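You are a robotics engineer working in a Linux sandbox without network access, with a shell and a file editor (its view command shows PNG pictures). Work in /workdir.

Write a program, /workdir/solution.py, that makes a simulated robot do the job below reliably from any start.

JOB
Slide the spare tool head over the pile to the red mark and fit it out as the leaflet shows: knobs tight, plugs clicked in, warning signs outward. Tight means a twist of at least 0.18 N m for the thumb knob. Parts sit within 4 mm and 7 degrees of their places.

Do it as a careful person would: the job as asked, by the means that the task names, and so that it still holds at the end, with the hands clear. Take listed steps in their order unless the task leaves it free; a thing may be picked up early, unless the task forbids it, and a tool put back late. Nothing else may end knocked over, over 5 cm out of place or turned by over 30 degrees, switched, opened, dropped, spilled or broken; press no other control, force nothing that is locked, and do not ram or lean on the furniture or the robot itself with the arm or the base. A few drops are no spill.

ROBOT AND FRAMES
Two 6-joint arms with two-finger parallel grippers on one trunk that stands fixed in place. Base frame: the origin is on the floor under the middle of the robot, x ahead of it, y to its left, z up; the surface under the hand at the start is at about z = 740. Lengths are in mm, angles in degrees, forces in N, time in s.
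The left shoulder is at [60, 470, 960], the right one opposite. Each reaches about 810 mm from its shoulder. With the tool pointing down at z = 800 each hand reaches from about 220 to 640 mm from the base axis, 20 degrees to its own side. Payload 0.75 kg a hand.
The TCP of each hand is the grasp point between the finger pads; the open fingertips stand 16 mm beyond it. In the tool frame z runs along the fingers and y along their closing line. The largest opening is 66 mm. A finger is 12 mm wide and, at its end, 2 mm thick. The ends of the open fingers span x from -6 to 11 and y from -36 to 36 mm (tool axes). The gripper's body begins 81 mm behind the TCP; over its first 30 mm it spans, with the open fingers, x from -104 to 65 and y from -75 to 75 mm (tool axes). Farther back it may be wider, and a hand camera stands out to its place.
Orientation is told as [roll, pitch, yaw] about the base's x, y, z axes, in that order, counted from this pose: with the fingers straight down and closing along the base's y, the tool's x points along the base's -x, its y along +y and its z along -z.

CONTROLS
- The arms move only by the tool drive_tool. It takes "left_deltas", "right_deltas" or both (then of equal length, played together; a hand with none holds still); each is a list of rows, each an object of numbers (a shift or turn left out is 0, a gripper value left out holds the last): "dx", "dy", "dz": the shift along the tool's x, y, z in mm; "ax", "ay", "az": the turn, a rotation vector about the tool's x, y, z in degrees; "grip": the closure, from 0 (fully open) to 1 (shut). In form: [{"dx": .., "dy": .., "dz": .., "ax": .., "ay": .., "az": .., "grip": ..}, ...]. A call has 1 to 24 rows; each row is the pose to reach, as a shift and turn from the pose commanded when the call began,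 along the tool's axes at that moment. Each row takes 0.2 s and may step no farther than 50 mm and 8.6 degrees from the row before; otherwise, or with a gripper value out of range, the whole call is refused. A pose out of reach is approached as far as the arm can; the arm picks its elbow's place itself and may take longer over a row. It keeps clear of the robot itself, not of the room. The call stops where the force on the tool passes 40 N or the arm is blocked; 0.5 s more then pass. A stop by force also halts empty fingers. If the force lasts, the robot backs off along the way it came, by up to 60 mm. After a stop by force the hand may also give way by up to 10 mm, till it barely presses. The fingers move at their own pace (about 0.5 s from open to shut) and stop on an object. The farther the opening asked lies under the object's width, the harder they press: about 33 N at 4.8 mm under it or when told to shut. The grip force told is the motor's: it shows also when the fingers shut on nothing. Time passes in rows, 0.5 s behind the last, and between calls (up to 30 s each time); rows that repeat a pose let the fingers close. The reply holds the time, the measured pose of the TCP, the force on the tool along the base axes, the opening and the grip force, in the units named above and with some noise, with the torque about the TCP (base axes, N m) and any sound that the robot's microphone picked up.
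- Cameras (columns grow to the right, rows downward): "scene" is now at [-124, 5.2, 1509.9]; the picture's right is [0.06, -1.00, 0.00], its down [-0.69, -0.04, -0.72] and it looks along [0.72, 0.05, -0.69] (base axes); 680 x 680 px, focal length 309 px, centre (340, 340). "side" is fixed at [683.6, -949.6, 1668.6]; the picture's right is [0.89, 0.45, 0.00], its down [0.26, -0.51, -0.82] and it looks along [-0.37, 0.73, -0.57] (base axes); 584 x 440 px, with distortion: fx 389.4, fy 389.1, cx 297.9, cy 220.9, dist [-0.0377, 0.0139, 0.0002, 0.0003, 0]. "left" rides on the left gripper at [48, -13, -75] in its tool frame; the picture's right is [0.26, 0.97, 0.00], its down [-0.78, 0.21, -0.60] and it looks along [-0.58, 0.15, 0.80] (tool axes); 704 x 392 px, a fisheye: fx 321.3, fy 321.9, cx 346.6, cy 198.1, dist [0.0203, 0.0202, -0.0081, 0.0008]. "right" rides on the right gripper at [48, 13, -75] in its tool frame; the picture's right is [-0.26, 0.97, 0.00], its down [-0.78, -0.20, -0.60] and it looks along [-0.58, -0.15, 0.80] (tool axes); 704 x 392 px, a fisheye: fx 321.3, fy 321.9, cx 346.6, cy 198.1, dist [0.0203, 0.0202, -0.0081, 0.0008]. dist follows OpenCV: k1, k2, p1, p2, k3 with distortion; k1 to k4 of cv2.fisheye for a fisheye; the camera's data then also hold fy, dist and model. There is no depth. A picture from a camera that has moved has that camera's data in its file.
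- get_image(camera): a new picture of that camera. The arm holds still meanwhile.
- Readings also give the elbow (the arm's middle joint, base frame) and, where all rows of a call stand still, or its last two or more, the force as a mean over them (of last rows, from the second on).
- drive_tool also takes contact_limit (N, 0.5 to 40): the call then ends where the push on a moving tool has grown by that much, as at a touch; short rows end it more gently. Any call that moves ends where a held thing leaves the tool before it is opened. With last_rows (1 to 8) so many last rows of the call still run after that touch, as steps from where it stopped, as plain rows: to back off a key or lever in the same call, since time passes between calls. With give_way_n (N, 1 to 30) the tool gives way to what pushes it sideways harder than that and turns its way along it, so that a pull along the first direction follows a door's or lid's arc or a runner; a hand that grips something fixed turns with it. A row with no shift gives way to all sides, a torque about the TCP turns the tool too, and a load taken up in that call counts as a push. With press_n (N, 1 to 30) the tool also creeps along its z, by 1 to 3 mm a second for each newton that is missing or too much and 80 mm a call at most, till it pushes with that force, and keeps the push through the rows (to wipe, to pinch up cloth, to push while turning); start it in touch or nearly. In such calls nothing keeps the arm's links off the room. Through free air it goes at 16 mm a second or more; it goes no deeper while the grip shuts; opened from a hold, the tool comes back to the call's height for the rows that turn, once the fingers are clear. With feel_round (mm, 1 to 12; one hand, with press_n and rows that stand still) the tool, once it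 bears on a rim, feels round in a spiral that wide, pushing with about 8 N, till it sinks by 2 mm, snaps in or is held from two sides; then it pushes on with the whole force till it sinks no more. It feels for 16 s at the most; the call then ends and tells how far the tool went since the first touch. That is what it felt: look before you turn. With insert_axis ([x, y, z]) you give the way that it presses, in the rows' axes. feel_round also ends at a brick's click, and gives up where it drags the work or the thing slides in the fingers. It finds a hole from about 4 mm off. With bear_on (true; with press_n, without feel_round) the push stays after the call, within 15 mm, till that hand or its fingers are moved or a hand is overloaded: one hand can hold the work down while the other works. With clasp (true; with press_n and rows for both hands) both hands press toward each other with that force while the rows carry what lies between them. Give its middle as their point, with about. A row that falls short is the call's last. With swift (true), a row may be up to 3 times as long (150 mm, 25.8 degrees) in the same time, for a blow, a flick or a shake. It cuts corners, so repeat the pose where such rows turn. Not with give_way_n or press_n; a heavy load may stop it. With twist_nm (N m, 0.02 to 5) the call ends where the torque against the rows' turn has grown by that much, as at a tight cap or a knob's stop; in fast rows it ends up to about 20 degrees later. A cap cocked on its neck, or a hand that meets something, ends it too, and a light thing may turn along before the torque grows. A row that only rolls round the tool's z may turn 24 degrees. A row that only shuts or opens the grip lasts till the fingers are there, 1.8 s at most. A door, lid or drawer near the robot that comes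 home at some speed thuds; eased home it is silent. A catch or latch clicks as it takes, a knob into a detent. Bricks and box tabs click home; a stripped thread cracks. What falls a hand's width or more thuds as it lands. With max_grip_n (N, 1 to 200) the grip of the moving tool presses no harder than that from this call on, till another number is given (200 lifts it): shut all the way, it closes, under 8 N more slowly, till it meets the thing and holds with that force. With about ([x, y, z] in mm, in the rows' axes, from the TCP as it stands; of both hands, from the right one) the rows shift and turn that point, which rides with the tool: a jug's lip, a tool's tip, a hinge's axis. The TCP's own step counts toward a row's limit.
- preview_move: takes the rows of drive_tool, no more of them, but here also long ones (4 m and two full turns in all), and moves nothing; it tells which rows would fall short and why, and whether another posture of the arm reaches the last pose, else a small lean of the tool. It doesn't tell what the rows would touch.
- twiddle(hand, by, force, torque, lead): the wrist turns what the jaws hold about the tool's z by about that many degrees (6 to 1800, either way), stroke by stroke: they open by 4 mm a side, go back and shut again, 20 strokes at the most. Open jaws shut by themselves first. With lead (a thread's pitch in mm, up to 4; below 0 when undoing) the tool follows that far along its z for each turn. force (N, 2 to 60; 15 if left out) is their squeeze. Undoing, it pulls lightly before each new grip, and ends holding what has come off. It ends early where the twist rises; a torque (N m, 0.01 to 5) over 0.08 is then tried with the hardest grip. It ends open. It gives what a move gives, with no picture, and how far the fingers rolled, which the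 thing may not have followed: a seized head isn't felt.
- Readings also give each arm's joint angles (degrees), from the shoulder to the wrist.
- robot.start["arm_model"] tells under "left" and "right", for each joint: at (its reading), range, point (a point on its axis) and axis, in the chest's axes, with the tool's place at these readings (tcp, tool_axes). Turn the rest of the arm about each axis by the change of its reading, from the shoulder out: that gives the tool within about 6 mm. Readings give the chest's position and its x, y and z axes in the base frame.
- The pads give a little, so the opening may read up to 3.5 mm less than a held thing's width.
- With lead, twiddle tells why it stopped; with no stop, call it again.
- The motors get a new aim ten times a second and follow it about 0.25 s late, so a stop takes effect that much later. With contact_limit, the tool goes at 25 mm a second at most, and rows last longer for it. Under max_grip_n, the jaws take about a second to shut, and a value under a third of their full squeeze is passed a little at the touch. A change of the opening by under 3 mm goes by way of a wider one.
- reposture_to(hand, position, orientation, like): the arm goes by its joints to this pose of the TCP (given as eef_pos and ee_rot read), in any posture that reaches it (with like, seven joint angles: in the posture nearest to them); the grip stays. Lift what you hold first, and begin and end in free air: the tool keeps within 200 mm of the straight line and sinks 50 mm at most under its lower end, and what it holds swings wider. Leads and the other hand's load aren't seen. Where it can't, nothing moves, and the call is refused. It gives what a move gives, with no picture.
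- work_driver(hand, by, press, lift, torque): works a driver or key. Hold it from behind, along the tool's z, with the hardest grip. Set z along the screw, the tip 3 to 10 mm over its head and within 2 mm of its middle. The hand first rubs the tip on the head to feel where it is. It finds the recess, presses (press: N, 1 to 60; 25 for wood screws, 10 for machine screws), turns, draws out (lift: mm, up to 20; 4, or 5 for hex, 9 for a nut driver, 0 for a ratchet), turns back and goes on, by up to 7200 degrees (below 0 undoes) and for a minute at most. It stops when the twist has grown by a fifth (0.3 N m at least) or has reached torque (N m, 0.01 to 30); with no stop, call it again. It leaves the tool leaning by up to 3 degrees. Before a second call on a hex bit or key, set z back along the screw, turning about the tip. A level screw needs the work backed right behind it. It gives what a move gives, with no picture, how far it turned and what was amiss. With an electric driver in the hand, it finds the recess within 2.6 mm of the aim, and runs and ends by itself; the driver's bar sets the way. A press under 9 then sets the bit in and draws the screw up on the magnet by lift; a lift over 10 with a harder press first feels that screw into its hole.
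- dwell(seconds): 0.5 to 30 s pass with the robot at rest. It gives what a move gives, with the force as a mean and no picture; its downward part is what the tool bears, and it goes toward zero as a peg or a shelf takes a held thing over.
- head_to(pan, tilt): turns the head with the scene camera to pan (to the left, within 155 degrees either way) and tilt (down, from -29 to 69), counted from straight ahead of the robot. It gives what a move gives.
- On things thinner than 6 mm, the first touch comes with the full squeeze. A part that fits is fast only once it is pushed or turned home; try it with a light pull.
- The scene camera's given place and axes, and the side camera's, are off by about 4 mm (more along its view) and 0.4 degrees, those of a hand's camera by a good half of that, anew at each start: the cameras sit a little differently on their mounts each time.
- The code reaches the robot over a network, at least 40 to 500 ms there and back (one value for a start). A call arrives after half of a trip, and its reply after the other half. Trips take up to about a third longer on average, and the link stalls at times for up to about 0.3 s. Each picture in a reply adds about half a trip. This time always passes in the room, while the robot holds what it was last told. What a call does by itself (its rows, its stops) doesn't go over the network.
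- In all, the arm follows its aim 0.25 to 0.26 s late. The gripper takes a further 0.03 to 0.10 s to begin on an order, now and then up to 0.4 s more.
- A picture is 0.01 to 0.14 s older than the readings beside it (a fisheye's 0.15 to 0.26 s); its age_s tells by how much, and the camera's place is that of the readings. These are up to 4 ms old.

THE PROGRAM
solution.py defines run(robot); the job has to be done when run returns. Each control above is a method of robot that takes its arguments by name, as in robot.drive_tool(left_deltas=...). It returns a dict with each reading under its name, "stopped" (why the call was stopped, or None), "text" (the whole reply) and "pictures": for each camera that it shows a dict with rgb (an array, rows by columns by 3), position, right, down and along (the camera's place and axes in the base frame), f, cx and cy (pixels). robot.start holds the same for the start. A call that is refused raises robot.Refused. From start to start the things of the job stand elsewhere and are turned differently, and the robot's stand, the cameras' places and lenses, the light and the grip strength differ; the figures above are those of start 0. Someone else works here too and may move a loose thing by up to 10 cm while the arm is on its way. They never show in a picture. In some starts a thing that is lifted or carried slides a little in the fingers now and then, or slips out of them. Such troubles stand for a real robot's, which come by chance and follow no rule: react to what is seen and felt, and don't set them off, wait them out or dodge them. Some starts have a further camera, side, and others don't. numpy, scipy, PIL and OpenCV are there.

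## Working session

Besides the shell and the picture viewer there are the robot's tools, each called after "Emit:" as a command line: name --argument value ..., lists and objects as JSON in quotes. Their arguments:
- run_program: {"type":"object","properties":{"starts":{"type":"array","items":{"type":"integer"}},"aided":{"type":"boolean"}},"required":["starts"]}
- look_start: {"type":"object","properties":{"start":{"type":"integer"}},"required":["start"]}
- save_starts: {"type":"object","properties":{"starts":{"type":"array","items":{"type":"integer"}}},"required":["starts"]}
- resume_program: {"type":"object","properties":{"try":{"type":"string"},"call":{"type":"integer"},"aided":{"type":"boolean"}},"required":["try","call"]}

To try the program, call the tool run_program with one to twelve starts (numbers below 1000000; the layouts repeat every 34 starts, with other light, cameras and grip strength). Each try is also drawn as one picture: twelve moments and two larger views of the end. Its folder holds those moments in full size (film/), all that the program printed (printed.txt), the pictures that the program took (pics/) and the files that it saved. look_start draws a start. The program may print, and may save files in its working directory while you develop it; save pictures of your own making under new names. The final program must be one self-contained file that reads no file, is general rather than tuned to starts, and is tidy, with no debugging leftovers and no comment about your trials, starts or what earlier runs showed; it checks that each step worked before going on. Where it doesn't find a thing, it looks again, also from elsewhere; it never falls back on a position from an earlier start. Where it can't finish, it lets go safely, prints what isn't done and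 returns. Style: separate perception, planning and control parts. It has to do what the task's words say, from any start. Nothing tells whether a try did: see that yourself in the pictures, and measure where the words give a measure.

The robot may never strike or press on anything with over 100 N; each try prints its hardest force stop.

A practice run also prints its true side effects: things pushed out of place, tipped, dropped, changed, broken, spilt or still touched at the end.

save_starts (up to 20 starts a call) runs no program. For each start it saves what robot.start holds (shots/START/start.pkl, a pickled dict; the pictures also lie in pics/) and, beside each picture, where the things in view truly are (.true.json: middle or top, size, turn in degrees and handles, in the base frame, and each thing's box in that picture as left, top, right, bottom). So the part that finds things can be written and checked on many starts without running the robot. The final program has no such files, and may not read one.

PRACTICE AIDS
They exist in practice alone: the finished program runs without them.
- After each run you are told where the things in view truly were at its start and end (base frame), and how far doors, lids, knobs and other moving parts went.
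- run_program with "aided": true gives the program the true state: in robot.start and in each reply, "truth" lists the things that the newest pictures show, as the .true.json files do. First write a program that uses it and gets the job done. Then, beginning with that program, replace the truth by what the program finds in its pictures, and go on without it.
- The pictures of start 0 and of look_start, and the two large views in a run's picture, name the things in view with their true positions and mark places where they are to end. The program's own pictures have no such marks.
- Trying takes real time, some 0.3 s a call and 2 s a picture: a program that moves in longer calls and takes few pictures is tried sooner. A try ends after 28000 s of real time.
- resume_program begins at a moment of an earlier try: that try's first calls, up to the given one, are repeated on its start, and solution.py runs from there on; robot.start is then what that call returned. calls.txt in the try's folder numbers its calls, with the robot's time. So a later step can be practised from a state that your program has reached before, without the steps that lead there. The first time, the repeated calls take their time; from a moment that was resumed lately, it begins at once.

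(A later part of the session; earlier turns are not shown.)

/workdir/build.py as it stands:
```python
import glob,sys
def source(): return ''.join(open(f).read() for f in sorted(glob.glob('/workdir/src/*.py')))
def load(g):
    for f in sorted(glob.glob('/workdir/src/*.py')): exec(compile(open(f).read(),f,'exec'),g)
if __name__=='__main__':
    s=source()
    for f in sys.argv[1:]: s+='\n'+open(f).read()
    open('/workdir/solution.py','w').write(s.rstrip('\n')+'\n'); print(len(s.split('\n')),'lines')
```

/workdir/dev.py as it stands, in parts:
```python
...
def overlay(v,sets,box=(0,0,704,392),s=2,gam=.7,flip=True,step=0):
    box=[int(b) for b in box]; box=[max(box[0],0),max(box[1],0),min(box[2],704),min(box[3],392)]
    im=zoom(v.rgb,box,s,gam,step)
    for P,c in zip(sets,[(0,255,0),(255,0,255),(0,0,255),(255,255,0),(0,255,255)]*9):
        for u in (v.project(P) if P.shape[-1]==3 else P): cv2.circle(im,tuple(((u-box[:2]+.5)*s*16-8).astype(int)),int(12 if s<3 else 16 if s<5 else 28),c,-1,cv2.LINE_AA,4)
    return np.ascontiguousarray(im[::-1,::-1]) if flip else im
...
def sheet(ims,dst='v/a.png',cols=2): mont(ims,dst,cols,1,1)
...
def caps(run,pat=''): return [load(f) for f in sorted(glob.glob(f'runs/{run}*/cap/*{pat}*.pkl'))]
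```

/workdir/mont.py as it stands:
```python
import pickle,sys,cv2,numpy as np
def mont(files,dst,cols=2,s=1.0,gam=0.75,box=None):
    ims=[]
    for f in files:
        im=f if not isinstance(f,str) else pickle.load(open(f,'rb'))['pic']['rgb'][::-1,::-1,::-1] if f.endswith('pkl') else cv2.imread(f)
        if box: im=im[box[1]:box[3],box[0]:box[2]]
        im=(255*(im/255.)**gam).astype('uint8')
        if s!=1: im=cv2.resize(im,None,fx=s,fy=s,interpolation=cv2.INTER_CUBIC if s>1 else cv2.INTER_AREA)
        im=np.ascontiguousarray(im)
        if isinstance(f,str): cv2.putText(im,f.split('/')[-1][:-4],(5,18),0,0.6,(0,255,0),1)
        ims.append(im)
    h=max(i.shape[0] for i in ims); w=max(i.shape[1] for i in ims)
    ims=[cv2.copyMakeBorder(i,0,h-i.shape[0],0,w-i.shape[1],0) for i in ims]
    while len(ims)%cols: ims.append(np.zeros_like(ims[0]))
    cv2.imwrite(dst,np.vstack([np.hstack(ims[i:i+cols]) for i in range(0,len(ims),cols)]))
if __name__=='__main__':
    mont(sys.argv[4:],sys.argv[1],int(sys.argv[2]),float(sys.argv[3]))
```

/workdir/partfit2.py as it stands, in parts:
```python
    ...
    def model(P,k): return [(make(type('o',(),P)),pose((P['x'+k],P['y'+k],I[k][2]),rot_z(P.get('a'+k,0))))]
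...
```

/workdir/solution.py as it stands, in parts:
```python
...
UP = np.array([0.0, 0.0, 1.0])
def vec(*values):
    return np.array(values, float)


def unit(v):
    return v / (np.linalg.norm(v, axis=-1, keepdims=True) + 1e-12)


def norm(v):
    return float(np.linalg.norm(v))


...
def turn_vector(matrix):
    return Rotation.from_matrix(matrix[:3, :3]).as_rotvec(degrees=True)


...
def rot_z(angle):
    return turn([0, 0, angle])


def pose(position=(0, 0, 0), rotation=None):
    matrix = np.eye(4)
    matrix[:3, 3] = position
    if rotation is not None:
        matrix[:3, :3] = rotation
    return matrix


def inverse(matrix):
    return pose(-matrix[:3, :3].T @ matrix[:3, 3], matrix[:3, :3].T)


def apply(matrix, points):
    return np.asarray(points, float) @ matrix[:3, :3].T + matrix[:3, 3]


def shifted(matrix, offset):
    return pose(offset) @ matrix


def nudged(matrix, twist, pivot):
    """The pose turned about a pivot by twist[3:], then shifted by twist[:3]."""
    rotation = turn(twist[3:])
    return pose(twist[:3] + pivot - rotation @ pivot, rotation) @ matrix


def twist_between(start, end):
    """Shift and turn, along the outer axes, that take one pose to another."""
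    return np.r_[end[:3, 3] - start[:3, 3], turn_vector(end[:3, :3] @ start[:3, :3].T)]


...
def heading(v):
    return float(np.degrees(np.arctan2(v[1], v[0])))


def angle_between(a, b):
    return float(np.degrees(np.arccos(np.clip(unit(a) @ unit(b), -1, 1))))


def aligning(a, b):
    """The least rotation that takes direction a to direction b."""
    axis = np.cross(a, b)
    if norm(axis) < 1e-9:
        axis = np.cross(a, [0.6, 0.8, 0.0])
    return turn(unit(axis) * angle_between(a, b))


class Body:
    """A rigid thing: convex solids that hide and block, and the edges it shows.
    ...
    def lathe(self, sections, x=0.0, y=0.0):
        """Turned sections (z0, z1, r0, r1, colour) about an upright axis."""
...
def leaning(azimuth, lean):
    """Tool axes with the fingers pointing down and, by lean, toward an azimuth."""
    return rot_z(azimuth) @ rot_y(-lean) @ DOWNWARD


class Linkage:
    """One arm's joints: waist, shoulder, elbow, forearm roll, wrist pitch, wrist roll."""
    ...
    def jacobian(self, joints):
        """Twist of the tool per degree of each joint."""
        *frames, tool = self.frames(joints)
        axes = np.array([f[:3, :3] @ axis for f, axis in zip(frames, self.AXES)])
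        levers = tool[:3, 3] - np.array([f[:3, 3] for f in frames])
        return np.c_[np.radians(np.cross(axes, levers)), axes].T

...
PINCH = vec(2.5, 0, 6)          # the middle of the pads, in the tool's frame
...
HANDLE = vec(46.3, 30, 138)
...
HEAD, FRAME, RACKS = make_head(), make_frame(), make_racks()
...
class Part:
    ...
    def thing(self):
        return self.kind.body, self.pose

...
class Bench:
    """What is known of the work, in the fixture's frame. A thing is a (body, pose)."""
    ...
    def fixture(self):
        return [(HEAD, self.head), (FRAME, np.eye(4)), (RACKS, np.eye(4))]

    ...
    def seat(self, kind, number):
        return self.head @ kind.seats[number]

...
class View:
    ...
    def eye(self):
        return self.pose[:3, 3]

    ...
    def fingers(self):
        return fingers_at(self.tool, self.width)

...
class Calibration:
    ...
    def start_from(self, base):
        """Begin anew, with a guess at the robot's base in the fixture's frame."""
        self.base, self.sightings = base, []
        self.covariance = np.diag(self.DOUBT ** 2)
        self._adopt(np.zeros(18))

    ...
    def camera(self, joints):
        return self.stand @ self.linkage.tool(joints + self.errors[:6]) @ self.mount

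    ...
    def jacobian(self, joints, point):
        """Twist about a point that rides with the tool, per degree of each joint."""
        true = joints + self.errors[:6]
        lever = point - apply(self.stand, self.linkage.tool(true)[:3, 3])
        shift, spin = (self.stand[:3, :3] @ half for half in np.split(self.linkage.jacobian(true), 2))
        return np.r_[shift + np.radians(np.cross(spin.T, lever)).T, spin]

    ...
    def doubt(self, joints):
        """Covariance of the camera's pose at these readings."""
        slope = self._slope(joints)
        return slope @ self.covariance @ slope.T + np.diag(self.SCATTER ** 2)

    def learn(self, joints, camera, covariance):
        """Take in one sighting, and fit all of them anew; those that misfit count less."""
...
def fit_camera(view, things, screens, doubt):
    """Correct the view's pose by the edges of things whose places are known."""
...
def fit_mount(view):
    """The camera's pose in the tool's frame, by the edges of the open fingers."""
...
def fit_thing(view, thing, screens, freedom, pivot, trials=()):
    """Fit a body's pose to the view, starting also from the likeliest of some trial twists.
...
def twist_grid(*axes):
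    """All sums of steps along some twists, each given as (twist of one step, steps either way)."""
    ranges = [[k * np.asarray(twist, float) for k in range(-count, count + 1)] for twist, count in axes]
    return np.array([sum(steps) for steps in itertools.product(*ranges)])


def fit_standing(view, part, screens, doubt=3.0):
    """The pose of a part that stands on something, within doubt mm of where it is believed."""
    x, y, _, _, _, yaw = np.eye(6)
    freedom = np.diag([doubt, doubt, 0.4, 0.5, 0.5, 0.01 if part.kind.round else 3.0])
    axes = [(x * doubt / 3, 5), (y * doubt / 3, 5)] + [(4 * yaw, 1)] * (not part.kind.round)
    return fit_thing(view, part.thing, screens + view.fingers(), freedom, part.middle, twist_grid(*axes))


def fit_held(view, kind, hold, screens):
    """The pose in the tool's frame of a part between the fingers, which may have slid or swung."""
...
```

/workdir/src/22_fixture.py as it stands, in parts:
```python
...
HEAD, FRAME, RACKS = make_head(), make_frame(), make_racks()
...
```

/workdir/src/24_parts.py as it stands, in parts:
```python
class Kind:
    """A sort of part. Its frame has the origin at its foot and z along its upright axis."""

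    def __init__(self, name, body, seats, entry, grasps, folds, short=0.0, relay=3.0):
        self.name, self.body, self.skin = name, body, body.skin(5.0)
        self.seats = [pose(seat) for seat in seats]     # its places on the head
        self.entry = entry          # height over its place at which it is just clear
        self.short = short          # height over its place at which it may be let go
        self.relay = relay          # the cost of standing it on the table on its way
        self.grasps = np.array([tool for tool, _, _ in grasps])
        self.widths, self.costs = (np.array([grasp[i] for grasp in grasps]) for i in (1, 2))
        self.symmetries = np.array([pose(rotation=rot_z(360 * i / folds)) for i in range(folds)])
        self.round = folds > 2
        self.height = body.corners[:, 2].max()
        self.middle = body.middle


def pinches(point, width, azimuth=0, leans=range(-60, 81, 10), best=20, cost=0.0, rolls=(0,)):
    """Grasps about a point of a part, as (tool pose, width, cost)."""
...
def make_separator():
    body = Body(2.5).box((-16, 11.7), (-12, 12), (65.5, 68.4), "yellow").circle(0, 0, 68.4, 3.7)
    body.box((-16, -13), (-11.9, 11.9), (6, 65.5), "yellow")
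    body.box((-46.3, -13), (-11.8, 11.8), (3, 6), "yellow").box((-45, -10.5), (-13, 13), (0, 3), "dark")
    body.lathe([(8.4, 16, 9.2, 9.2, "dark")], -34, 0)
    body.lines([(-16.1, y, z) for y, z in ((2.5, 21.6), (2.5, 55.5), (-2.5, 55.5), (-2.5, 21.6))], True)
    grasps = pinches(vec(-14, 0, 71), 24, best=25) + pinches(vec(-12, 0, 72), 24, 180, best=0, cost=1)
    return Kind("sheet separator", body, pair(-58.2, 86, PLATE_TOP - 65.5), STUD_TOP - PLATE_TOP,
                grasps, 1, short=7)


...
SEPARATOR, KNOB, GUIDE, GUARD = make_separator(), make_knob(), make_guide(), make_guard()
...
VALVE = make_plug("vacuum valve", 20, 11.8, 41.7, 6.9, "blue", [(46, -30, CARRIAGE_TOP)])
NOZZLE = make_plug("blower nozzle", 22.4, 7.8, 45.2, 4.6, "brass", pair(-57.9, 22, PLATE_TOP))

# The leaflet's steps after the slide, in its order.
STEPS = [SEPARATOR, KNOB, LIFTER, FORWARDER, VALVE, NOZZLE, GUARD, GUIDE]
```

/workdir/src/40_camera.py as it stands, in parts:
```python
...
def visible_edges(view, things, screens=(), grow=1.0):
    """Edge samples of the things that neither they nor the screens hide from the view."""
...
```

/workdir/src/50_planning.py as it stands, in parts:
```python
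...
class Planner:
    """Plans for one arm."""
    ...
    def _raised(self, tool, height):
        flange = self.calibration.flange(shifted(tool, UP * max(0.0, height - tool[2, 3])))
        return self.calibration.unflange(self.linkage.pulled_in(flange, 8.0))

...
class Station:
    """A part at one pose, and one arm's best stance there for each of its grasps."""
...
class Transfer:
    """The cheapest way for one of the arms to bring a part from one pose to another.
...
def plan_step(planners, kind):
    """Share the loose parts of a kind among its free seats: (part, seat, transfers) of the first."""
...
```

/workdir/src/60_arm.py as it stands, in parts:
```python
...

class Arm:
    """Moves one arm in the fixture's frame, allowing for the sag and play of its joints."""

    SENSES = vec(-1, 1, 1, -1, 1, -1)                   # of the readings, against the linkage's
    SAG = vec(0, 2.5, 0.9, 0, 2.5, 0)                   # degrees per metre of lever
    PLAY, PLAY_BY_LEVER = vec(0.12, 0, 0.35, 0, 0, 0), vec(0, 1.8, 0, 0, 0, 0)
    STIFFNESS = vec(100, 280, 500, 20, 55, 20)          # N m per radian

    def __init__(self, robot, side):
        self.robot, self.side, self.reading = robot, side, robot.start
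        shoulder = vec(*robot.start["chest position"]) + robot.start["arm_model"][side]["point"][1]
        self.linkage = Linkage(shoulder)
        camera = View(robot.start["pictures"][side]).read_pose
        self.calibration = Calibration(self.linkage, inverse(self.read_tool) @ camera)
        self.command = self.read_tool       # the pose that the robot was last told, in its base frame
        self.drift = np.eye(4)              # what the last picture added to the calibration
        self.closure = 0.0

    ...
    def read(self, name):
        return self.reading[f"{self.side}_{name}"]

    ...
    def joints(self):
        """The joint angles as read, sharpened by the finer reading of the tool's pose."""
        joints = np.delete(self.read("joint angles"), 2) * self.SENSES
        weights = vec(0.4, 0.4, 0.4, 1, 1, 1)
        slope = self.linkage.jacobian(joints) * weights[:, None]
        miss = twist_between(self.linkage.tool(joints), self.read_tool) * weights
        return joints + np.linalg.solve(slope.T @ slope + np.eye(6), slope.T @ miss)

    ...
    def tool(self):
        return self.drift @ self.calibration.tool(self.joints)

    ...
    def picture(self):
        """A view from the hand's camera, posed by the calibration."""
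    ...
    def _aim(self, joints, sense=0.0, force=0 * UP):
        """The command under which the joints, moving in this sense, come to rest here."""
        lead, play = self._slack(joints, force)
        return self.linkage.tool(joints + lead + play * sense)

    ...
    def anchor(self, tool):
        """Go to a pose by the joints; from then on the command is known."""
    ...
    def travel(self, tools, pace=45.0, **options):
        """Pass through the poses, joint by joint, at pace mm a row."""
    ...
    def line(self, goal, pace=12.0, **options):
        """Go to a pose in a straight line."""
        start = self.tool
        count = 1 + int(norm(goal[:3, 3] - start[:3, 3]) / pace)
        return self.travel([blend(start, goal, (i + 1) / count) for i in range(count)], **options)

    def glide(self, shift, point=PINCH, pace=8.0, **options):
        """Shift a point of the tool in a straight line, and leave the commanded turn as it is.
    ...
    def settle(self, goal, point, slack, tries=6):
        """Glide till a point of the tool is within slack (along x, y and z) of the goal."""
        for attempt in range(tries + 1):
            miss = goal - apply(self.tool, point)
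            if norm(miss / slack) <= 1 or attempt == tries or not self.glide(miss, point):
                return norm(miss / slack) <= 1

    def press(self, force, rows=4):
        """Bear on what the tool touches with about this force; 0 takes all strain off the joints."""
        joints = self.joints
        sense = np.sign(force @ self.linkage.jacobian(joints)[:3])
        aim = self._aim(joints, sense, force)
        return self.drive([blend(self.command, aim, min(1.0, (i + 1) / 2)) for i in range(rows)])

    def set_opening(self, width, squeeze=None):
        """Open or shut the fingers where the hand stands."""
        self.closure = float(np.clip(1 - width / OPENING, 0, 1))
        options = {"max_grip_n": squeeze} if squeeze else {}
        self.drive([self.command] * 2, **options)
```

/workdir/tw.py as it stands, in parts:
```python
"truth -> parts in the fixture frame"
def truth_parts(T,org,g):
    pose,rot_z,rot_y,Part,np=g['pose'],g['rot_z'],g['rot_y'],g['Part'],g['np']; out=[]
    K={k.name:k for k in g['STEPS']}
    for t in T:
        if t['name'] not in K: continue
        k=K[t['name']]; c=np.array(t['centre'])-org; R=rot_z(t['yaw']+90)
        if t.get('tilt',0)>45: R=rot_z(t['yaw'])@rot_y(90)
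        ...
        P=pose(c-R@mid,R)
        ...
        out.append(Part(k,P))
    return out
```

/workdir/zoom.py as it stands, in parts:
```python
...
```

View /workdir/v/a.png

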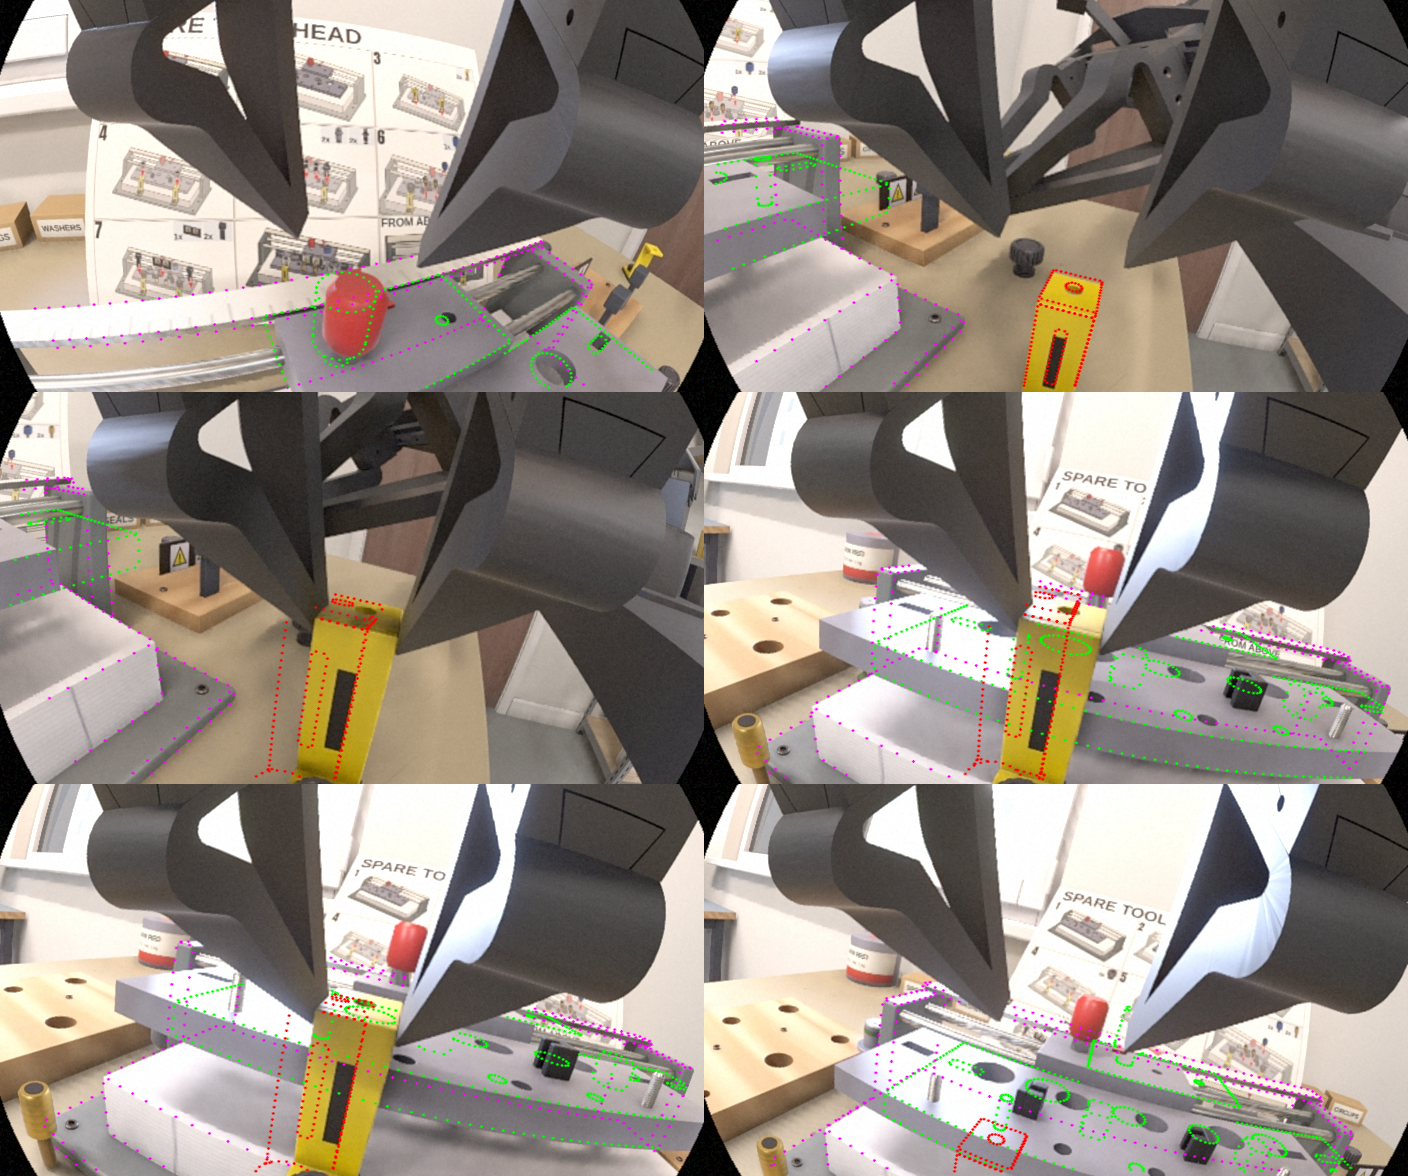

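```bash
cd /workdir && python - <<'E'
import re
s=open('src/60_arm.py').read()
s=s.replace('''    SENSES = vec(-1, 1, 1, -1, 1, -1)                   # of the readings, against the linkage's
''','')
s=s.replace('''        shoulder = vec(*robot.start["chest position"]) + robot.start["arm_model"][side]["point"][1]
        self.linkage = Linkage(shoulder)
''','''        model = robot.start["arm_model"][side]
        self.linkage = Linkage(vec(*robot.start["chest position"]) + model["point"][1])
        axes = self.linkage.jacobian(self.linkage.joints(self.read_tool))[3:].T
        self.senses = np.sign((np.delete(model["axis"], 2, 0) * axes).sum(1))
''')
s=s.replace("* self.SENSES","* self.senses")
s=s.replace('''class Arm:
''','''class Trouble(Exception):
    """Something did not go as planned; the step may be tried again."""


class Arm:
''')
open('src/60_arm.py','w').write(s)
E
cat > src/70_hand.py <<'E'


# =============================================================================
# Control: a hand that looks, takes, carries and fits parts
# =============================================================================

class Hand(Arm):
    """An arm with its camera and planner, and the part that it holds."""

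    def __init__(self, robot, side, bench):
        super().__init__(robot, side)
        self.bench, self.planner = bench, Planner(side, self.calibration, bench)
        self.outward = 1 if side == "left" else -1
        self.part, self.hold = None, None       # the held part and its pose in the tool's frame

    # -- looking and moving about ------------------------------------------------

    def look(self, things=None):
        """Take a picture, and learn from the fixture in it where the hand truly is."""
        self._follow()
        view = self.picture()
        things = things or self.bench.fixture()
        screens = [thing for thing in self.bench.things() if all(thing[0] is not t[0] for t in things)]
        view.fit = fit_camera(view, things, screens, self.calibration.doubt(view.joints))
        if view.fit:
            self.calibration.learn(view.joints, view.pose, view.fit.covariance)
            self.drift = view.pose @ inverse(self.calibration.camera(view.joints))
        return view

    def _follow(self):
        if self.part:
            self.part.pose = self.tool @ self.hold

    def go(self, goal):
        """Travel to a pose by a clear way."""
        load = apply(self.hold, self.part.kind.skin) if self.part else None
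        route = self.planner.route(self.tool, goal, self.width, self.bench.things(self.part), load)
        if norm(goal[:3, 3] - self.tool[:3, 3]) > 60:
            self.drift = np.eye(4)
        if not self.travel(route):
            raise Trouble(f"the {self.side} hand was stopped on its way")

    @property
    def rest(self):
        return self.bench.base @ pose((330, self.outward * 500, 1060), leaning(self.outward * 5, 10))

    def park(self):
        if norm(self.tool[:3, 3] - self.rest[:3, 3]) > 40:
            self.go(self.rest)

    def back_off(self, stance):
        self.press(0 * UP, 2)
        self.set_opening(stance.opening)
        self.part = None
        self.line(shifted(self.tool, stance.way_out))

    # -- the head ------------------------------------------------------------------

    def slide(self, stance, distance):
        """Take the head's red handle and move it along its rails."""
        self.set_opening(stance.opening)
        self.go(stance.outside)
        self.look()
        self.line(stance.tool)
        self.settle(apply(stance.tool, PINCH), PINCH, vec(1, 1, 3))
        self.set_opening(0, 20)
        start = apply(self.tool, PINCH)
        self.settle(start + (0, distance, 0), PINCH, vec(3, 0.4, 3))
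        self.bench.head = shifted(self.bench.head, (apply(self.tool, PINCH) - start) * (0, 1, 0))
        self.back_off(stance)

    # -- taking ----------------------------------------------------------------------

    def take(self, part, transfer):
        kind, stance = part.kind, transfer.take
        self.set_opening(stance.opening)
        self.go(stance.outside)
        view = self.look()
        where, fit = fit_standing(view, part, self.bench.things(part))
        if fit.support < 0.35:
            raise Trouble(f"the {kind.name} is not where it was")
        shift = twist_between(part.pose, where) * (1, 1, 0, 0, 0, 1)
        where = nudged(part.pose, shift, part.pose[:3, 3])
        tool, part.pose = where @ inverse(part.pose) @ stance.tool, where
        self.line(tool)
        self.settle(apply(tool, PINCH), PINCH, vec(0.8, 0.8, 1.5))
        self.set_opening(0, 200)
        if not -4 < self.width - kind.widths[transfer.grasp] < 2:
            self.back_off(stance)
            raise Trouble(f"the fingers missed the {kind.name}")
        self.part, self.hold = part, centred(inverse(self.tool) @ part.pose, kind, transfer.grasp)
        self.glide(30 * UP)
        self.watch_hold()

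    def watch_hold(self):
        """See how the part lies between the fingers."""
        kind = self.part.kind
        if self.width < kind.widths.min() - 3:
            raise Trouble(f"the {kind.name} slipped out")
        self.hold, fit = fit_held(self.look(), kind, self.hold, self.bench.things(self.part))
        self._follow()

    # -- fitting ---------------------------------------------------------------------

    def bring(self, place, tool, height):
        """Carry the part till it hangs straight, at a height over its place."""
        for attempt in range(4):
            goal = shifted(holding(self.part.kind, place, self.hold, tool), height * UP)
            if attempt == 0:
                self.go(shifted(goal, 6 * UP))
            elif norm(twist_between(self.tool, goal)[3:]) > 1.2:
                self.line(shifted(goal, 3 * UP))
            else:
                break
            self.watch_hold()

    def height_over(self, place):
        tip = self.part.kind.tip
        return (apply(self.tool @ self.hold, tip) - apply(place, tip))[2]

    def lower(self, place, height, aside=0 * UP, pace=5):
        tip = self.part.kind.tip
        goal = apply(place, tip) + height * UP + aside
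        return self.glide(goal - apply(self.tool @ self.hold, tip), apply(self.hold, tip), pace)

    def enter(self, place):
        """Set the part's tip into its hole, or onto its stud."""
        kind = self.part.kind
        for aside in SEARCH:
            over = apply(place, kind.tip) + (kind.entry + 2.5) * UP + aside
            self.settle(over, apply(self.hold, kind.tip), vec(0.4, 0.4, 1.2))
            self.watch_hold()
            self.settle(over, apply(self.hold, kind.tip), vec(0.4, 0.4, 1.2))
            self.lower(place, kind.entry - 5, aside, pace=3)
            if self.height_over(place) < kind.entry - 2.8:
                return
        raise Trouble(f"the {kind.name} did not go in")


SEARCH = [0 * UP] * 2 + [radius * rot_z(angle)[:, 0] for radius, count in ((0.9, 6), (1.8, 9))
                         for angle in np.arange(count) * 360 / count]
E
cat >> src/50_planning.py <<'E'


def plan_slide(planners, distance):
    """The arm, and its stance, that can move the head's handle by a distance along y."""
    bench = planners[0].bench
    things = [thing for thing in bench.things() if thing[0] is not HEAD]
    ends = [[Station(planner, GRIP, shifted(bench.head, HANDLE + (0, y, 3)), 5, things) for planner in planners]
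            for y in (0, distance)]
    return Transfer(*ends)


def holding(kind, place, hold, tool):
    """The tool's pose that puts a held part at a place; for a round part, the one next to tool."""
    if not kind.round:
        return place @ inverse(hold)
    axes = aligning((tool @ hold)[:3, 2], place[:3, 2]) @ tool[:3, :3]
    return pose(place[:3, 3] - axes @ hold[:3, 3], axes)


def centred(hold, kind, grasp):
    """The part's pose in the tool's frame once the shutting fingers have centred it."""
    across = min((symmetry @ kind.grasps[grasp] for symmetry in kind.symmetries),
                 key=lambda tool: norm(turn_vector(hold @ tool)))
    pinch = apply(hold @ across, PINCH)
    twist = np.r_[0, -pinch[1], 0, turn_vector(aligning((hold @ across)[:3, 1], vec(0, 1, 0)))]
    return nudged(hold, twist, pinch)
E
python - <<'E'
s=open('/workdir/src/24_parts.py').read()
s=s.replace("def __init__(self, name, body, seats, entry, grasps, folds, short=0.0, relay=3.0):","def __init__(self, name, body, seats, entry, grasps, folds, short=0.0, relay=3.0, tip=0.0):")
s=s.replace("        self.short = short ","        self.tip = tip * UP         # the point that meets the hole or the stud\n        self.short = short ")
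s=s.replace("grasps, 1, short=7)","grasps, 1, short=7, tip=65.5)")
s=s.replace("# The leaflet's steps","GRIP = Kind(\"red handle\", Body(3).lathe([(-15, 12, 11, 11, \"red\")]), [], 0, pinches(0 * UP, 22), 36)\n\n# The leaflet's steps")
open('/workdir/src/24_parts.py','w').write(s)
E
cat > e1.py <<'E'
# experiment harness (dev only)
import os,pickle,sys,time,traceback
sys.path.insert(0,'/workdir')
from tw import truth_parts
np.set_printoptions(suppress=True,precision=2,linewidth=170)
N=[0]; _log=open('log.txt','w')
def log(*a): print(*a,file=_log,flush=True)
def f2(x): return np.array2string(np.array(x,float),precision=1,separator=' ')
def snd(r): return [l[:150] for l in r['text'].split('\n') if l and not l.startswith(('left_','right_','time_s','chest','head pan','stops so far'))]
def save(v,tag,**extra):
    os.makedirs('cap',exist_ok=True); N[0]+=1
    pickle.dump(dict(rgb=v.rgb,focal=v.focal,centre=v.centre,warp=v.warp,pose=v.pose,mount=v.mount,width=v.width,**extra),open(f'cap/{N[0]:03d}_{tag}.pkl','wb')); return N[0]
def wrap_(owner,name,after):
    f=getattr(owner,name) if not isinstance(owner,dict) else owner[name]
    def g(*a,**k):
        r=f(*a,**k); after(r,*a,**k); return r
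    if isinstance(owner,dict): owner[name]=g
    else: setattr(owner,name,g)
G=globals(); LAST={}
def _held(r,v,kind,hold,screens):
    h,f=r; p=pose(apply(inverse(hold),PINCH)); n=save(v,'held',kind=kind.name,where=v.tool@h,things=[w for b,w in screens[:1]])
    log(f'   [{n}] held',f2(twist_between(hold@p,h@p)),round(f.support,2),f.count,'cam',v.fit and (round(v.fit.support,2),v.fit.count,f2(v.fit.spread[:3]*10)),'w',v.width)
wrap_(G,'fit_held',_held)
def _stand(r,v,part,screens,**k):
    w,f=r; n=save(v,'pre',kind=part.kind.name,where=w); log(f'   [{n}] pre',f2(twist_between(part.pose,w)),round(f.support,2),f.count,'cam',v.fit and (round(v.fit.support,2),v.fit.count))
wrap_(G,'fit_standing',_stand)
def _drive(r,a,*x,**k):
    s=snd(a.reading)
    if s: log('   !',a.side,a.reading['time_s'],s)
wrap_(Arm,'drive',_drive)
def _lower(r,a,place,h,*x,**k):
    t=a.part.kind.tip; log('   lower to',round(h,1),f2(apply(a.tool@a.hold,t)-apply(place,t)),a.read('wrist_force'))
wrap_(Hand,'lower',_lower)
def look_pose(arm,target,R,dist,mix=.4):
    m=arm.calibration.seen_mount; c=m[:3,3]; d=unit(m[:3,2]*(1-mix)-unit(c)*mix)
    return pose(np.array(target)-R@(c+d*dist),R)
def which_start(robot):
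    import glob
    for f in glob.glob('/workdir/shots/*/start.pkl'):
        s=pickle.load(open(f,'rb'))
        if np.abs(np.array(s['left_eef_pos'])-robot.start['left_eef_pos']).max()<1 and np.abs(np.array(s['right_eef_pos'])-robot.start['right_eef_pos']).max()<1: return int(f.split('/')[-2])
def setup(robot,sides=('left','right')):
    from truth import things
    s=int(os.getcwd().split('start')[-1])%34 if 'start' in os.getcwd() else which_start(robot)
    T=things(s); h=[t for t in T if t['name']=='spare tool head'][0]; org=np.array([h['centre'][0]+1,h['centre'][1]-1,740.])
    B=Bench(pose(-org)); B.parts=truth_parts(T,org,globals()); H={}
    for side in('left','right'):
        a=H[side]=Hand(robot,side,B); a.calibration.start_from(B.base); a.calibration.covariance[6,6]=a.calibration.covariance[7,7]=25; a.calibration.covariance[11,11]=.3
        a.anchor(B.base@pose((330,a.outward*400,1060),leaning(-a.outward*15,10)))
    for side in sides:
        a=H[side]; C=a.calibration; V=[]; sg=a.outward
        for tgt,daz,lean,dist in(((0,0,100),0,5,260),((-20,sg*90,100),35,0,220),((0,-sg*40,100),-35,20,200),((-20,sg*60,100),-40,-10,240),((10,0,100),40,25,170),((-30,sg*40,100),0,-5,170)):
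            R=leaning(heading(vec(*tgt)-C.shoulder)+sg*daz,lean); T=a.planner._raised(look_pose(a,tgt,R,dist),200)
            a.go(T); v=a.look(); save(v,'cal'); a.drift=np.eye(4); V.append(v)
        for _ in range(2):
            ms=[]
            for v in V:
                v.mount=C.mount if _==0 else C.seen_mount; m,sup=fit_mount(v); ms.append(twist_between(C.mount,m))
            C.seen_mount=nudged(C.mount,np.median(ms,0),C.mount[:3,3])
        log(side,[v.fit and round(v.fit.support,2) for v in V],C.errors[:6],np.median(ms,0),np.std(ms,0))
        a.park()
    return B,H,org
def truth_now(a,org,name):
    r=a.robot.get_image(camera=a.side); T=r.get('truth') or []
    if isinstance(T,dict): T=T.get('things',T)
    return [(t['name'],f2(np.array(t['centre'])-org),t.get('yaw'),t.get('tilt')) for t in T if t['name'] in name]
E
cat > e2.py <<'E'
def run(robot):
    B,H,org=setup(robot); P=[h.planner for h in H.values()]
    t=plan_slide(P,-40); last=H[t.side]; last.slide(t.take,-40); log('slid',B.head[1,3],truth_now(last,org,['spare tool head']))
    try:
      for k in STEPS:
        for _ in k.seats:
            part,n,ts=plan_step(P,k)
            if len(ts)>1: log('relay skipped'); break
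            t=ts[0]; a=H[t.side]; seat=B.seat(k,n); log('==',k.name,n,t.side,'lean',round(angle_between(t.put.tool[:3,2],-UP)),'t',a.reading['time_s'])
            if a is not last: last.park()
            last=a
            a.take(part,t); place=t.place.copy(); place[:3,3]=seat[:3,3]
            a.bring(place,t.put.tool,k.entry+4)
            if k is KNOB:
                over=seat[:3,3]+(k.entry+2.5)*UP; a.settle(over,a.hold[:3,3],vec(.4,.4,1.2)); a.lower(place,k.entry-5,pace=3); a.watch_hold(); a.press(-4*UP); log('  pressed',a.height_over(place))
                for i in range(3):
                    a.reading=robot.twiddle(hand=a.side,by=720,force=15,torque=.25,lead=1.0); log(f2(apply(a.tool@a.hold,k.tip)-seat[:3,3]),a.reading['time_s'],snd(a.reading),truth_now(a,org,['thumb knob']))
                    if 'tight' in a.reading['text']: break
                a.part=None; a.command=a._aim(a.joints); a.closure=1-a.width/66; a.line(shifted(a.tool,40*UP)); a.anchor(shifted(a.tool,20*UP))
            else:
                a.enter(place)
                for h in ([k.entry/2] if k.entry>25 else [])+[k.short]: a.lower(place,h)
                if k in(VALVE,NOZZLE,GUARD):
                    for F in(8,15,22):
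                        a.press(-F*UP); log('  press',F,round(a.height_over(place),1),a.read('wrist_force'))
                        if 'click' in a.reading['text']: break
                a.watch_hold(); a.back_off(t.put)
            part.pose=seat; part.seat=n; v=a.look()
            w,f=fit_thing(v,part.thing,B.things(part)+v.fingers(),np.diag([1,1,5,2,2,2.]),part.middle,twist_grid((np.eye(6)[2]*1.5,10))); log(f"   [{save(v,'after',kind=k.name,where=w)}] after",f2(twist_between(seat,w)),round(f.support,2),truth_now(a,org,[k.name,'spare tool head']))
      last.park()
    except Exception: log(traceback.format_exc())
E
python build.py e1.py e2.py && python -c "
import os; os.chdir('/tmp'); exec(open('/workdir/solution.py').read())"
```

```text
1596 lines
```

Emit:
run_program --starts '[10]' --aided true

```text
start 10: the program ran to its end; ended at 135 s after 70 calls; force stops 5, the hardest at 47 N; side effects: head sep0 is still touched; picture: runs/017_start10/film.png
truly, at the start (base frame, mm): lifting sucker middle [322.0, 340.0, 777.0], turned 90.0 degrees; forwarding sucker middle [534.0, 221.0, 777.0], turned 113.0 degrees; sheet separator middle [514.0, -511.0, 774.0], turned 38.0 degrees; rear guide middle [495.0, -290.0, 777.0], turned -90.0 degrees; lifting sucker middle [332.0, 148.0, 777.0], turned -138.0 degrees; forwarding sucker middle [455.0, 494.0, 777.0], turned 134.0 degrees; sheet separator middle [333.0, -161.0, 774.0], turned -176.0 degrees; rear guide middle [495.0, -380.0, 777.0], turned -90.0 degrees; sucker guard middle [565.0, -335.0, 764.0], turned -90.0 degrees; blower nozzle middle [291.0, 268.0, 763.0], turned -2.0 degrees; thumb knob middle [640.0, -373.0, 754.0], turned -20.0 degrees; blower nozzle middle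 [391.0, 182.0, 763.0], turned -4.0 degrees; thumb knob middle [396.0, -297.0, 754.0], turned 36.0 degrees; vacuum valve middle [330.0, -21.0, 761.0], turned -146.0 degrees; spare tool head middle [489.0, 21.0, 836.0], slid to 0.0 (shut 0.0, open 40.0)
truly, at the end (base frame, mm): lifting sucker middle [322.0, 340.0, 777.0], turned 90.0 degrees; forwarding sucker middle [534.0, 221.0, 777.0], turned 113.0 degrees; sheet separator middle [423.0, -90.0, 877.0], turned -79.0 degrees; rear guide middle [495.0, -290.0, 777.0], turned -90.0 degrees; lifting sucker middle [332.0, 148.0, 777.0], turned -138.0 degrees; forwarding sucker middle [455.0, 494.0, 777.0], turned 134.0 degrees; sheet separator middle [333.0, -161.0, 774.0], turned -176.0 degrees; rear guide middle [495.0, -380.0, 777.0], turned -90.0 degrees; sucker guard middle [565.0, -335.0, 764.0], turned -90.0 degrees; blower nozzle middle [291.0, 268.0, 763.0], turned -2.0 degrees; thumb knob middle [640.0, -373.0, 754.0], turned -20.0 degrees; blower nozzle middle [391.0, 182.0, 763.0], turned -4.0 degrees; thumb knob middle [396.0, -297.0, 754.0], turned 36.0 degrees; vacuum valve middle [330.0, -21.0, 761.0], turned -146.0 degrees; spare tool head middle [489.0, 6.0, 836.0], slid to 15.3 (shut 0.0, open 40.0); leaflet middle [746.0, -43.0, 873.0], turned -100.0 degrees
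truly, parts that move: spare tool head slides from 0 (shut) to 40 (open) mm: 0 at the start, 0 to 40.3 on the way, 15.3 at the end
```

```bash
cd /workdir && cat runs/017*/log.txt; sed -n 44,80p runs/017*/calls.txt | tr '\n' ';'
```

```text
   ! left 6.8 ["left joints allow a turn about the tool's z of: [170.0, -170.0]"]
   ! left 10.5 ["left joints allow a turn about the tool's z of: [210.0, -130.0]"]
   ! left 14.5 ["left joints allow a turn about the tool's z of: [130.0, -220.0]"]
   ! left 17.2 ["left joints allow a turn about the tool's z of: [130.0, -210.0]"]
   ! left 21.2 ["left joints allow a turn about the tool's z of: [230.0, -110.0]"]
   ! left 24.4 ["left joints allow a turn about the tool's z of: [170.0, -170.0]"]
left [0.73, 0.64, 0.71, 0.66, 0.68, 0.7] [-0.    0.11 -0.19  0.35 -1.59  1.85] [ 0.71 -0.85 -1.32 -0.16 -0.03 -0.39] [0.02 0.05 0.04 0.03 0.01 0.01]
   ! left 29.3 ["left joints allow a turn about the tool's z of: [170.0, -170.0]"]
   ! right 33.0 ["right joints allow a turn about the tool's z of: [170.0, -170.0]"]
   ! right 36.8 ["right joints allow a turn about the tool's z of: [130.0, -210.0]"]
   ! right 41.0 ["right joints allow a turn about the tool's z of: [220.0, -130.0]"]
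   ! right 43.7 ["right joints allow a turn about the tool's z of: [210.0, -130.0]"]
   ! right 47.7 ["right joints allow a turn about the tool's z of: [120.0, -230.0]"]
   ! right 50.9 ["right joints allow a turn about the tool's z of: [170.0, -170.0]"]
right [0.72, 0.75, 0.68, 0.66, 0.63, 0.7] [ 0.1   0.06  0.06 -5.42 -0.42 -0.25] [-0.73  1.17 -0.01  0.07 -0.14  0.16] [0.04 0.06 0.05 0.02 0.02 0.03]
   ! right 55.8 ["right joints allow a turn about the tool's z of: [170.0, -170.0]"]
   ! left 57.2 ["left joints allow a turn about the tool's z of: [170.0, -170.0]"]
   ! left 61.9 ["left joints allow a turn about the tool's z of: [180.0, -170.0]"]
   ! left 64.5 ["left joints allow a turn about the tool's z of: [180.0, -170.0]"]
   ! left 66.3 ["left joints allow a turn about the tool's z of: [180.0, -170.0]"]
   ! left 68.5 ["left joints allow a turn about the tool's z of: [180.0, -160.0]"]
   ! left 69.7 ["left joints allow a turn about the tool's z of: [180.0, -160.0]"]
   ! left 71.0 ["left joints allow a turn about the tool's z of: [180.0, -160.0]"]
   ! left 73.0 ["left joints allow a turn about the tool's z of: [180.0, -160.0]"]
   ! left 75.0 ["left joints allow a turn about the tool's z of: [180.0, -160.0]"]
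slid -40.14996001580499 [('spare tool head', '[ -1. -39.  96.]', None, None)]
== sheet separator 0 right lean 10 t 55.8
   ! left 80.6 ["left joints allow a turn about the tool's z of: [170.0, -170.0]"]
   ! right 82.0 ["right joints allow a turn about the tool's z of: [170.0, -170.0]"]
   ! right 87.5 ["right joints allow a turn about the tool's z of: [310.0, -30.0]"]
   [13] pre [-0.3 -0.  -0.8  0.  -0.1  0.4] 0.71 300 cam (0.64, 113)
   ! right 90.3 ["right joints allow a turn about the tool's z of: [310.0, -30.0]"]
   ! right 91.5 ["right joints allow a turn about the tool's z of: [310.0, -30.0]"]
   ! right 92.7 ["right joints allow a turn about the tool's z of: [310.0, -30.0]"]
   ! right 94.1 ["right joints allow a turn about the tool's z of: [310.0, -30.0]"]
   ! right 96.0 ["right joints allow a turn about the tool's z of: [310.0, -30.0]"]
   [14] held [-2.1  0.1  0.8  1.9  4.   0.5] 0.62 288 cam None w 23.4
   ! right 104.0 ["right joints allow a turn about the tool's z of: [120.0, -230.0]"]
   [15] held [-1.7 -0.2 -3.9  0.4 -3.7  1.8] 0.36 248 cam (0.71, 464, '[1.8 2.5 2.1]') w 23.4
   ! right 106.5 ["right joints allow a turn about the tool's z of: [120.0, -220.0]"]
   [16] held [ 2.6  0.4 -5.9  1.2 -1.2  1.8] 0.38 249 cam (0.67, 478, '[1.8 2.4 1.9]') w 23.4
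   ! right 108.9 ["right joints allow a turn about the tool's z of: [130.0, -220.0]"]
   [17] held [ 0.   0.8 -7.8  0.9  1.3  1.1] 0.36 241 cam (0.67, 483, '[1.7 2.2 1.7]') w 23.4
   ! right 111.4 ["right joints allow a turn about the tool's z of: [130.0, -220.0]"]
   [18] held [-0.1  0.6 -6.1  1.   2.4 -0.4] 0.33 238 cam (0.66, 476, '[1.7 2.1 1.8]') w 23.9
   ! right 114.3 ["right joints allow a turn about the tool's z of: [130.0, -220.0]", 'stopped in row 7 (right hand): the force on the tool passed its limit at 42 N (the readings are from after the stop); the commanded pose is now the me']
   [19] held [  0.9  -0.2  -6.2  -1.4 -11.   -1.7] 0.27 225 cam (0.56, 465, '[1.4 3.7 1.7]') w 23.4
   ! right 116.5 ["right joints allow a turn about the tool's z of: [130.0, -220.0]"]
   ! right 118.2 ["right joints allow a turn about the tool's z of: [130.0, -220.0]"]
   ! right 119.3 ["right joints allow a turn about the tool's z of: [130.0, -220.0]", 'stopped in row 2 (right hand): the force on the tool passed its limit at 46 N (the readings are from after the stop); the commanded pose is now the me']
   ! right 122.6 ["right joints allow a turn about the tool's z of: [130.0, -210.0]"]
   lower to 10.8 [ 0.6 12.6 41.2] [-6.1, 2.6, 26.5]
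   ! right 124.4 ["right joints allow a turn about the tool's z of: [130.0, -210.0]", 'stopped in row 5 (right hand): the force on the tool passed its limit at 46 N (the readings are from after the stop); the commanded pose is now the me']
   [20] held [-3.4  0.7 -5.4 -2.3  2.6 -3.7] 0.34 224 cam None w 23.1
   ! right 127.0 ["right joints allow a turn about the tool's z of: [130.0, -210.0]"]
   ! right 128.9 ["right joints allow a turn about the tool's z of: [140.0, -210.0]", 'stopped in row 6 (right hand): the force on the tool passed its limit at 47 N (the readings are from after the stop); the commanded pose is now the me']
   ! right 132.8 ["right joints allow a turn about the tool's z of: [150.0, -200.0]"]
   lower to 10.8 [ 1.2 16.6 46.2] [-6.3, 3.9, 25.6]
   ! right 134.6 ["right joints allow a turn about the tool's z of: [150.0, -200.0]", 'stopped in row 5 (right hand): the force on the tool passed its limit at 40 N (the readings are from after the stop); the commanded pose is now the me']
Traceback (most recent call last):
  File "solution.py", line 1585, in run
    a.enter(place)
    ~~~~~~~^^^^^^^
  File "solution.py", line 1487, in enter
    self.watch_hold()
    ~~~~~~~~~~~~~~~^^
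  File "solution.py", line 1454, in watch_hold
    raise Trouble(f"the {kind.name} slipped out")
<run_path>.Trouble: the sheet separator slipped out

44 90.3 s drive_tool;45 91.5 s drive_tool;46 92.7 s drive_tool;47 94.1 s drive_tool;48 96.0 s drive_tool;49 96.3 s get_image;50 102.5 s drive_tool;51 104.0 s drive_tool;52 104.3 s get_image;53 106.5 s drive_tool;54 106.8 s get_image;55 108.9 s drive_tool;56 109.2 s get_image;57 111.4 s drive_tool;58 111.7 s get_image;59 114.3 s drive_tool;60 114.6 s get_image;61 116.5 s drive_tool;62 118.2 s drive_tool;63 119.3 s drive_tool;64 122.6 s drive_tool;65 124.4 s drive_tool;66 124.7 s get_image;67 127.0 s drive_tool;68 128.9 s drive_tool;69 132.8 s drive_tool;70 134.6 s drive_tool;
```

```bash
cd /workdir && cat >> dev.py <<'E'
KINDS={k.name:k for k in STEPS}
def show(run,nums,s=1,cols=2,box=None,head=-40,dst='v/a.png',fix=True):
    ims=[]
    for v in caps(run):
        if int(v.name[:3]) not in nums: continue
        sets=[np.zeros((0,3))]*2
        th=[(KINDS[v.d['kind']].body,v.d['where'])] if 'kind' in v.d else []
        if fix: sets=[visible_edges(v,[(HEAD,pose((0,head,0)))],v.fingers()+th)[0],visible_edges(v,[(FRAME,np.eye(4)),(RACKS,np.eye(4))],v.fingers()+th+[(HEAD,pose((0,head,0)))])[0]]
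        if th: sets.append(visible_edges(v,th,v.fingers())[0])
        im=overlay(v,sets,box or (0,0,704,392),s=s); cv2.putText(im,v.name,(5,18),0,.6,(0,255,255),2); ims.append(im)
    sheet(ims,dst,cols)
E
sed -i "s/'head pan','stops so far'/'head pan','stops so far','left joints','right joints'/" e1.py
python -c "
from dev import *
show('017',[13,14,15,16,18,19])"
```

```text
(no output)
```

View /workdir/v/a.png

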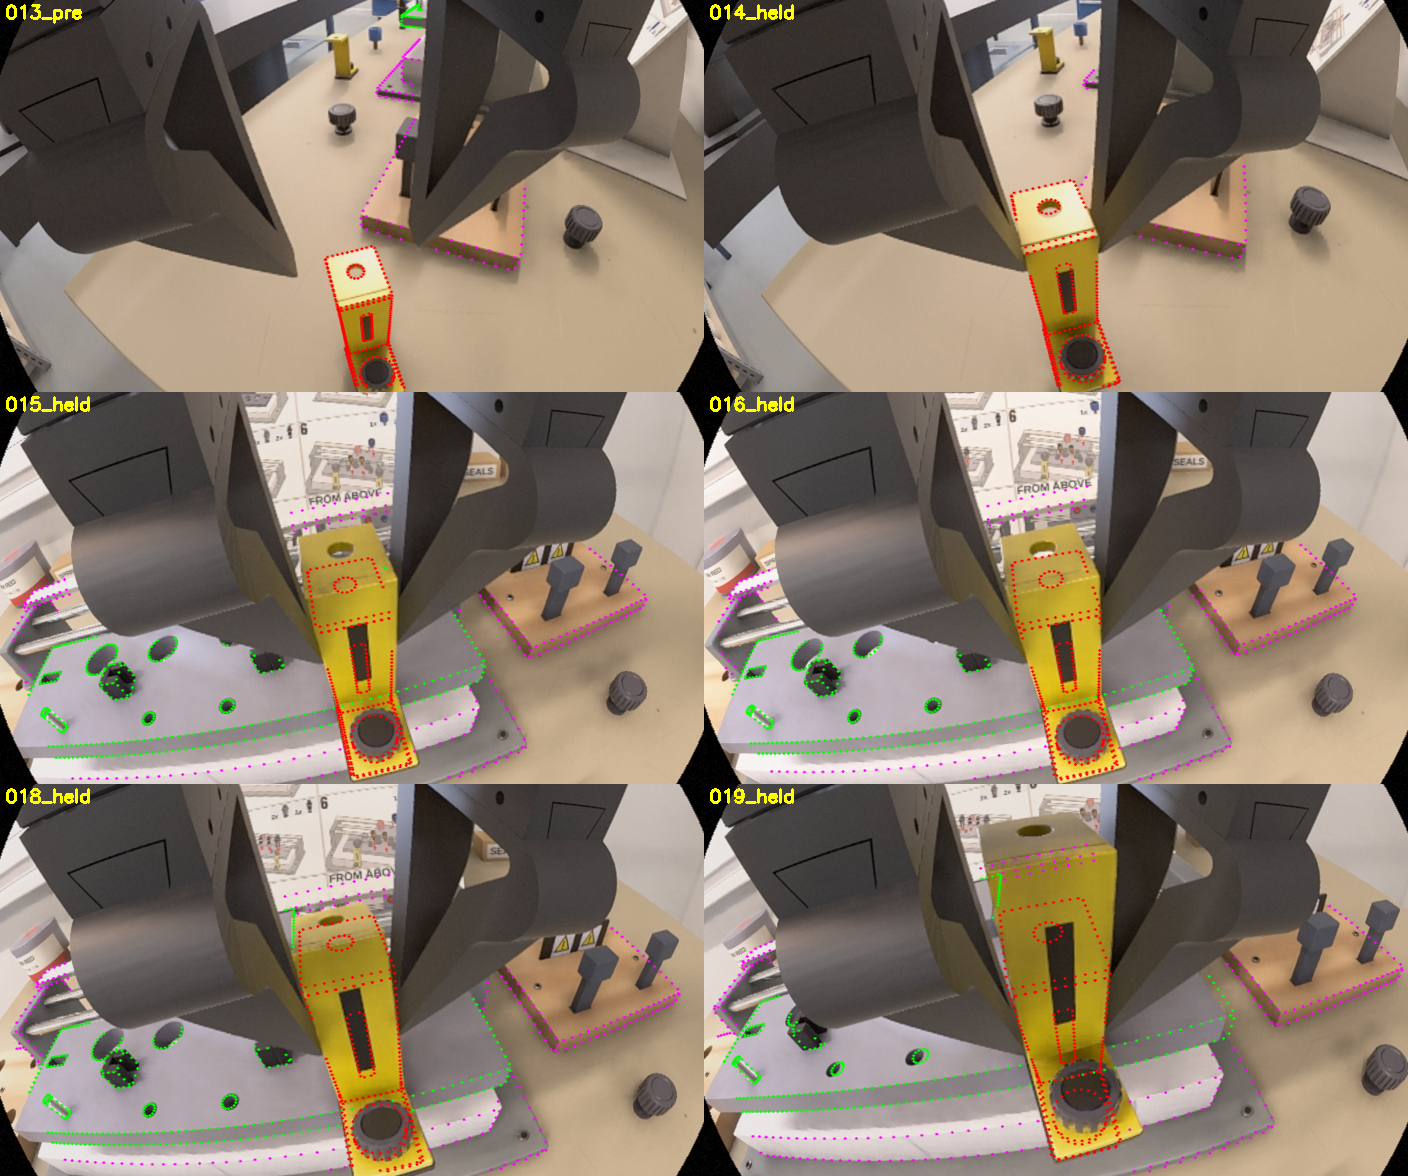

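```bash
cd /workdir && python -c "
from dev import *
for v in caps('016'):
    if v.name.endswith(('near','held')): print(v.name,v.d['kind'],end='; ')
show('016',[39,41,45,47,51,53,63,65,69,71],s=3,cols=5,box=(270,0,420,300),fix=False)"
```

```text
015_held sheet separator; 017_near sheet separator; 021_held sheet separator; 023_near sheet separator; 027_held thumb knob; 029_near thumb knob; 033_held lifting sucker; 035_near lifting sucker; 039_held lifting sucker; 041_near lifting sucker; 045_held forwarding sucker; 047_near forwarding sucker; 051_held forwarding sucker; 053_near forwarding sucker; 057_held vacuum valve; 059_near vacuum valve; 063_held blower nozzle; 065_near blower nozzle; 069_held blower nozzle; 071_near blower nozzle; 075_held sucker guard; 077_near sucker guard; 081_held rear guide; 083_near rear guide; 087_held rear guide; 089_near rear guide; 
```

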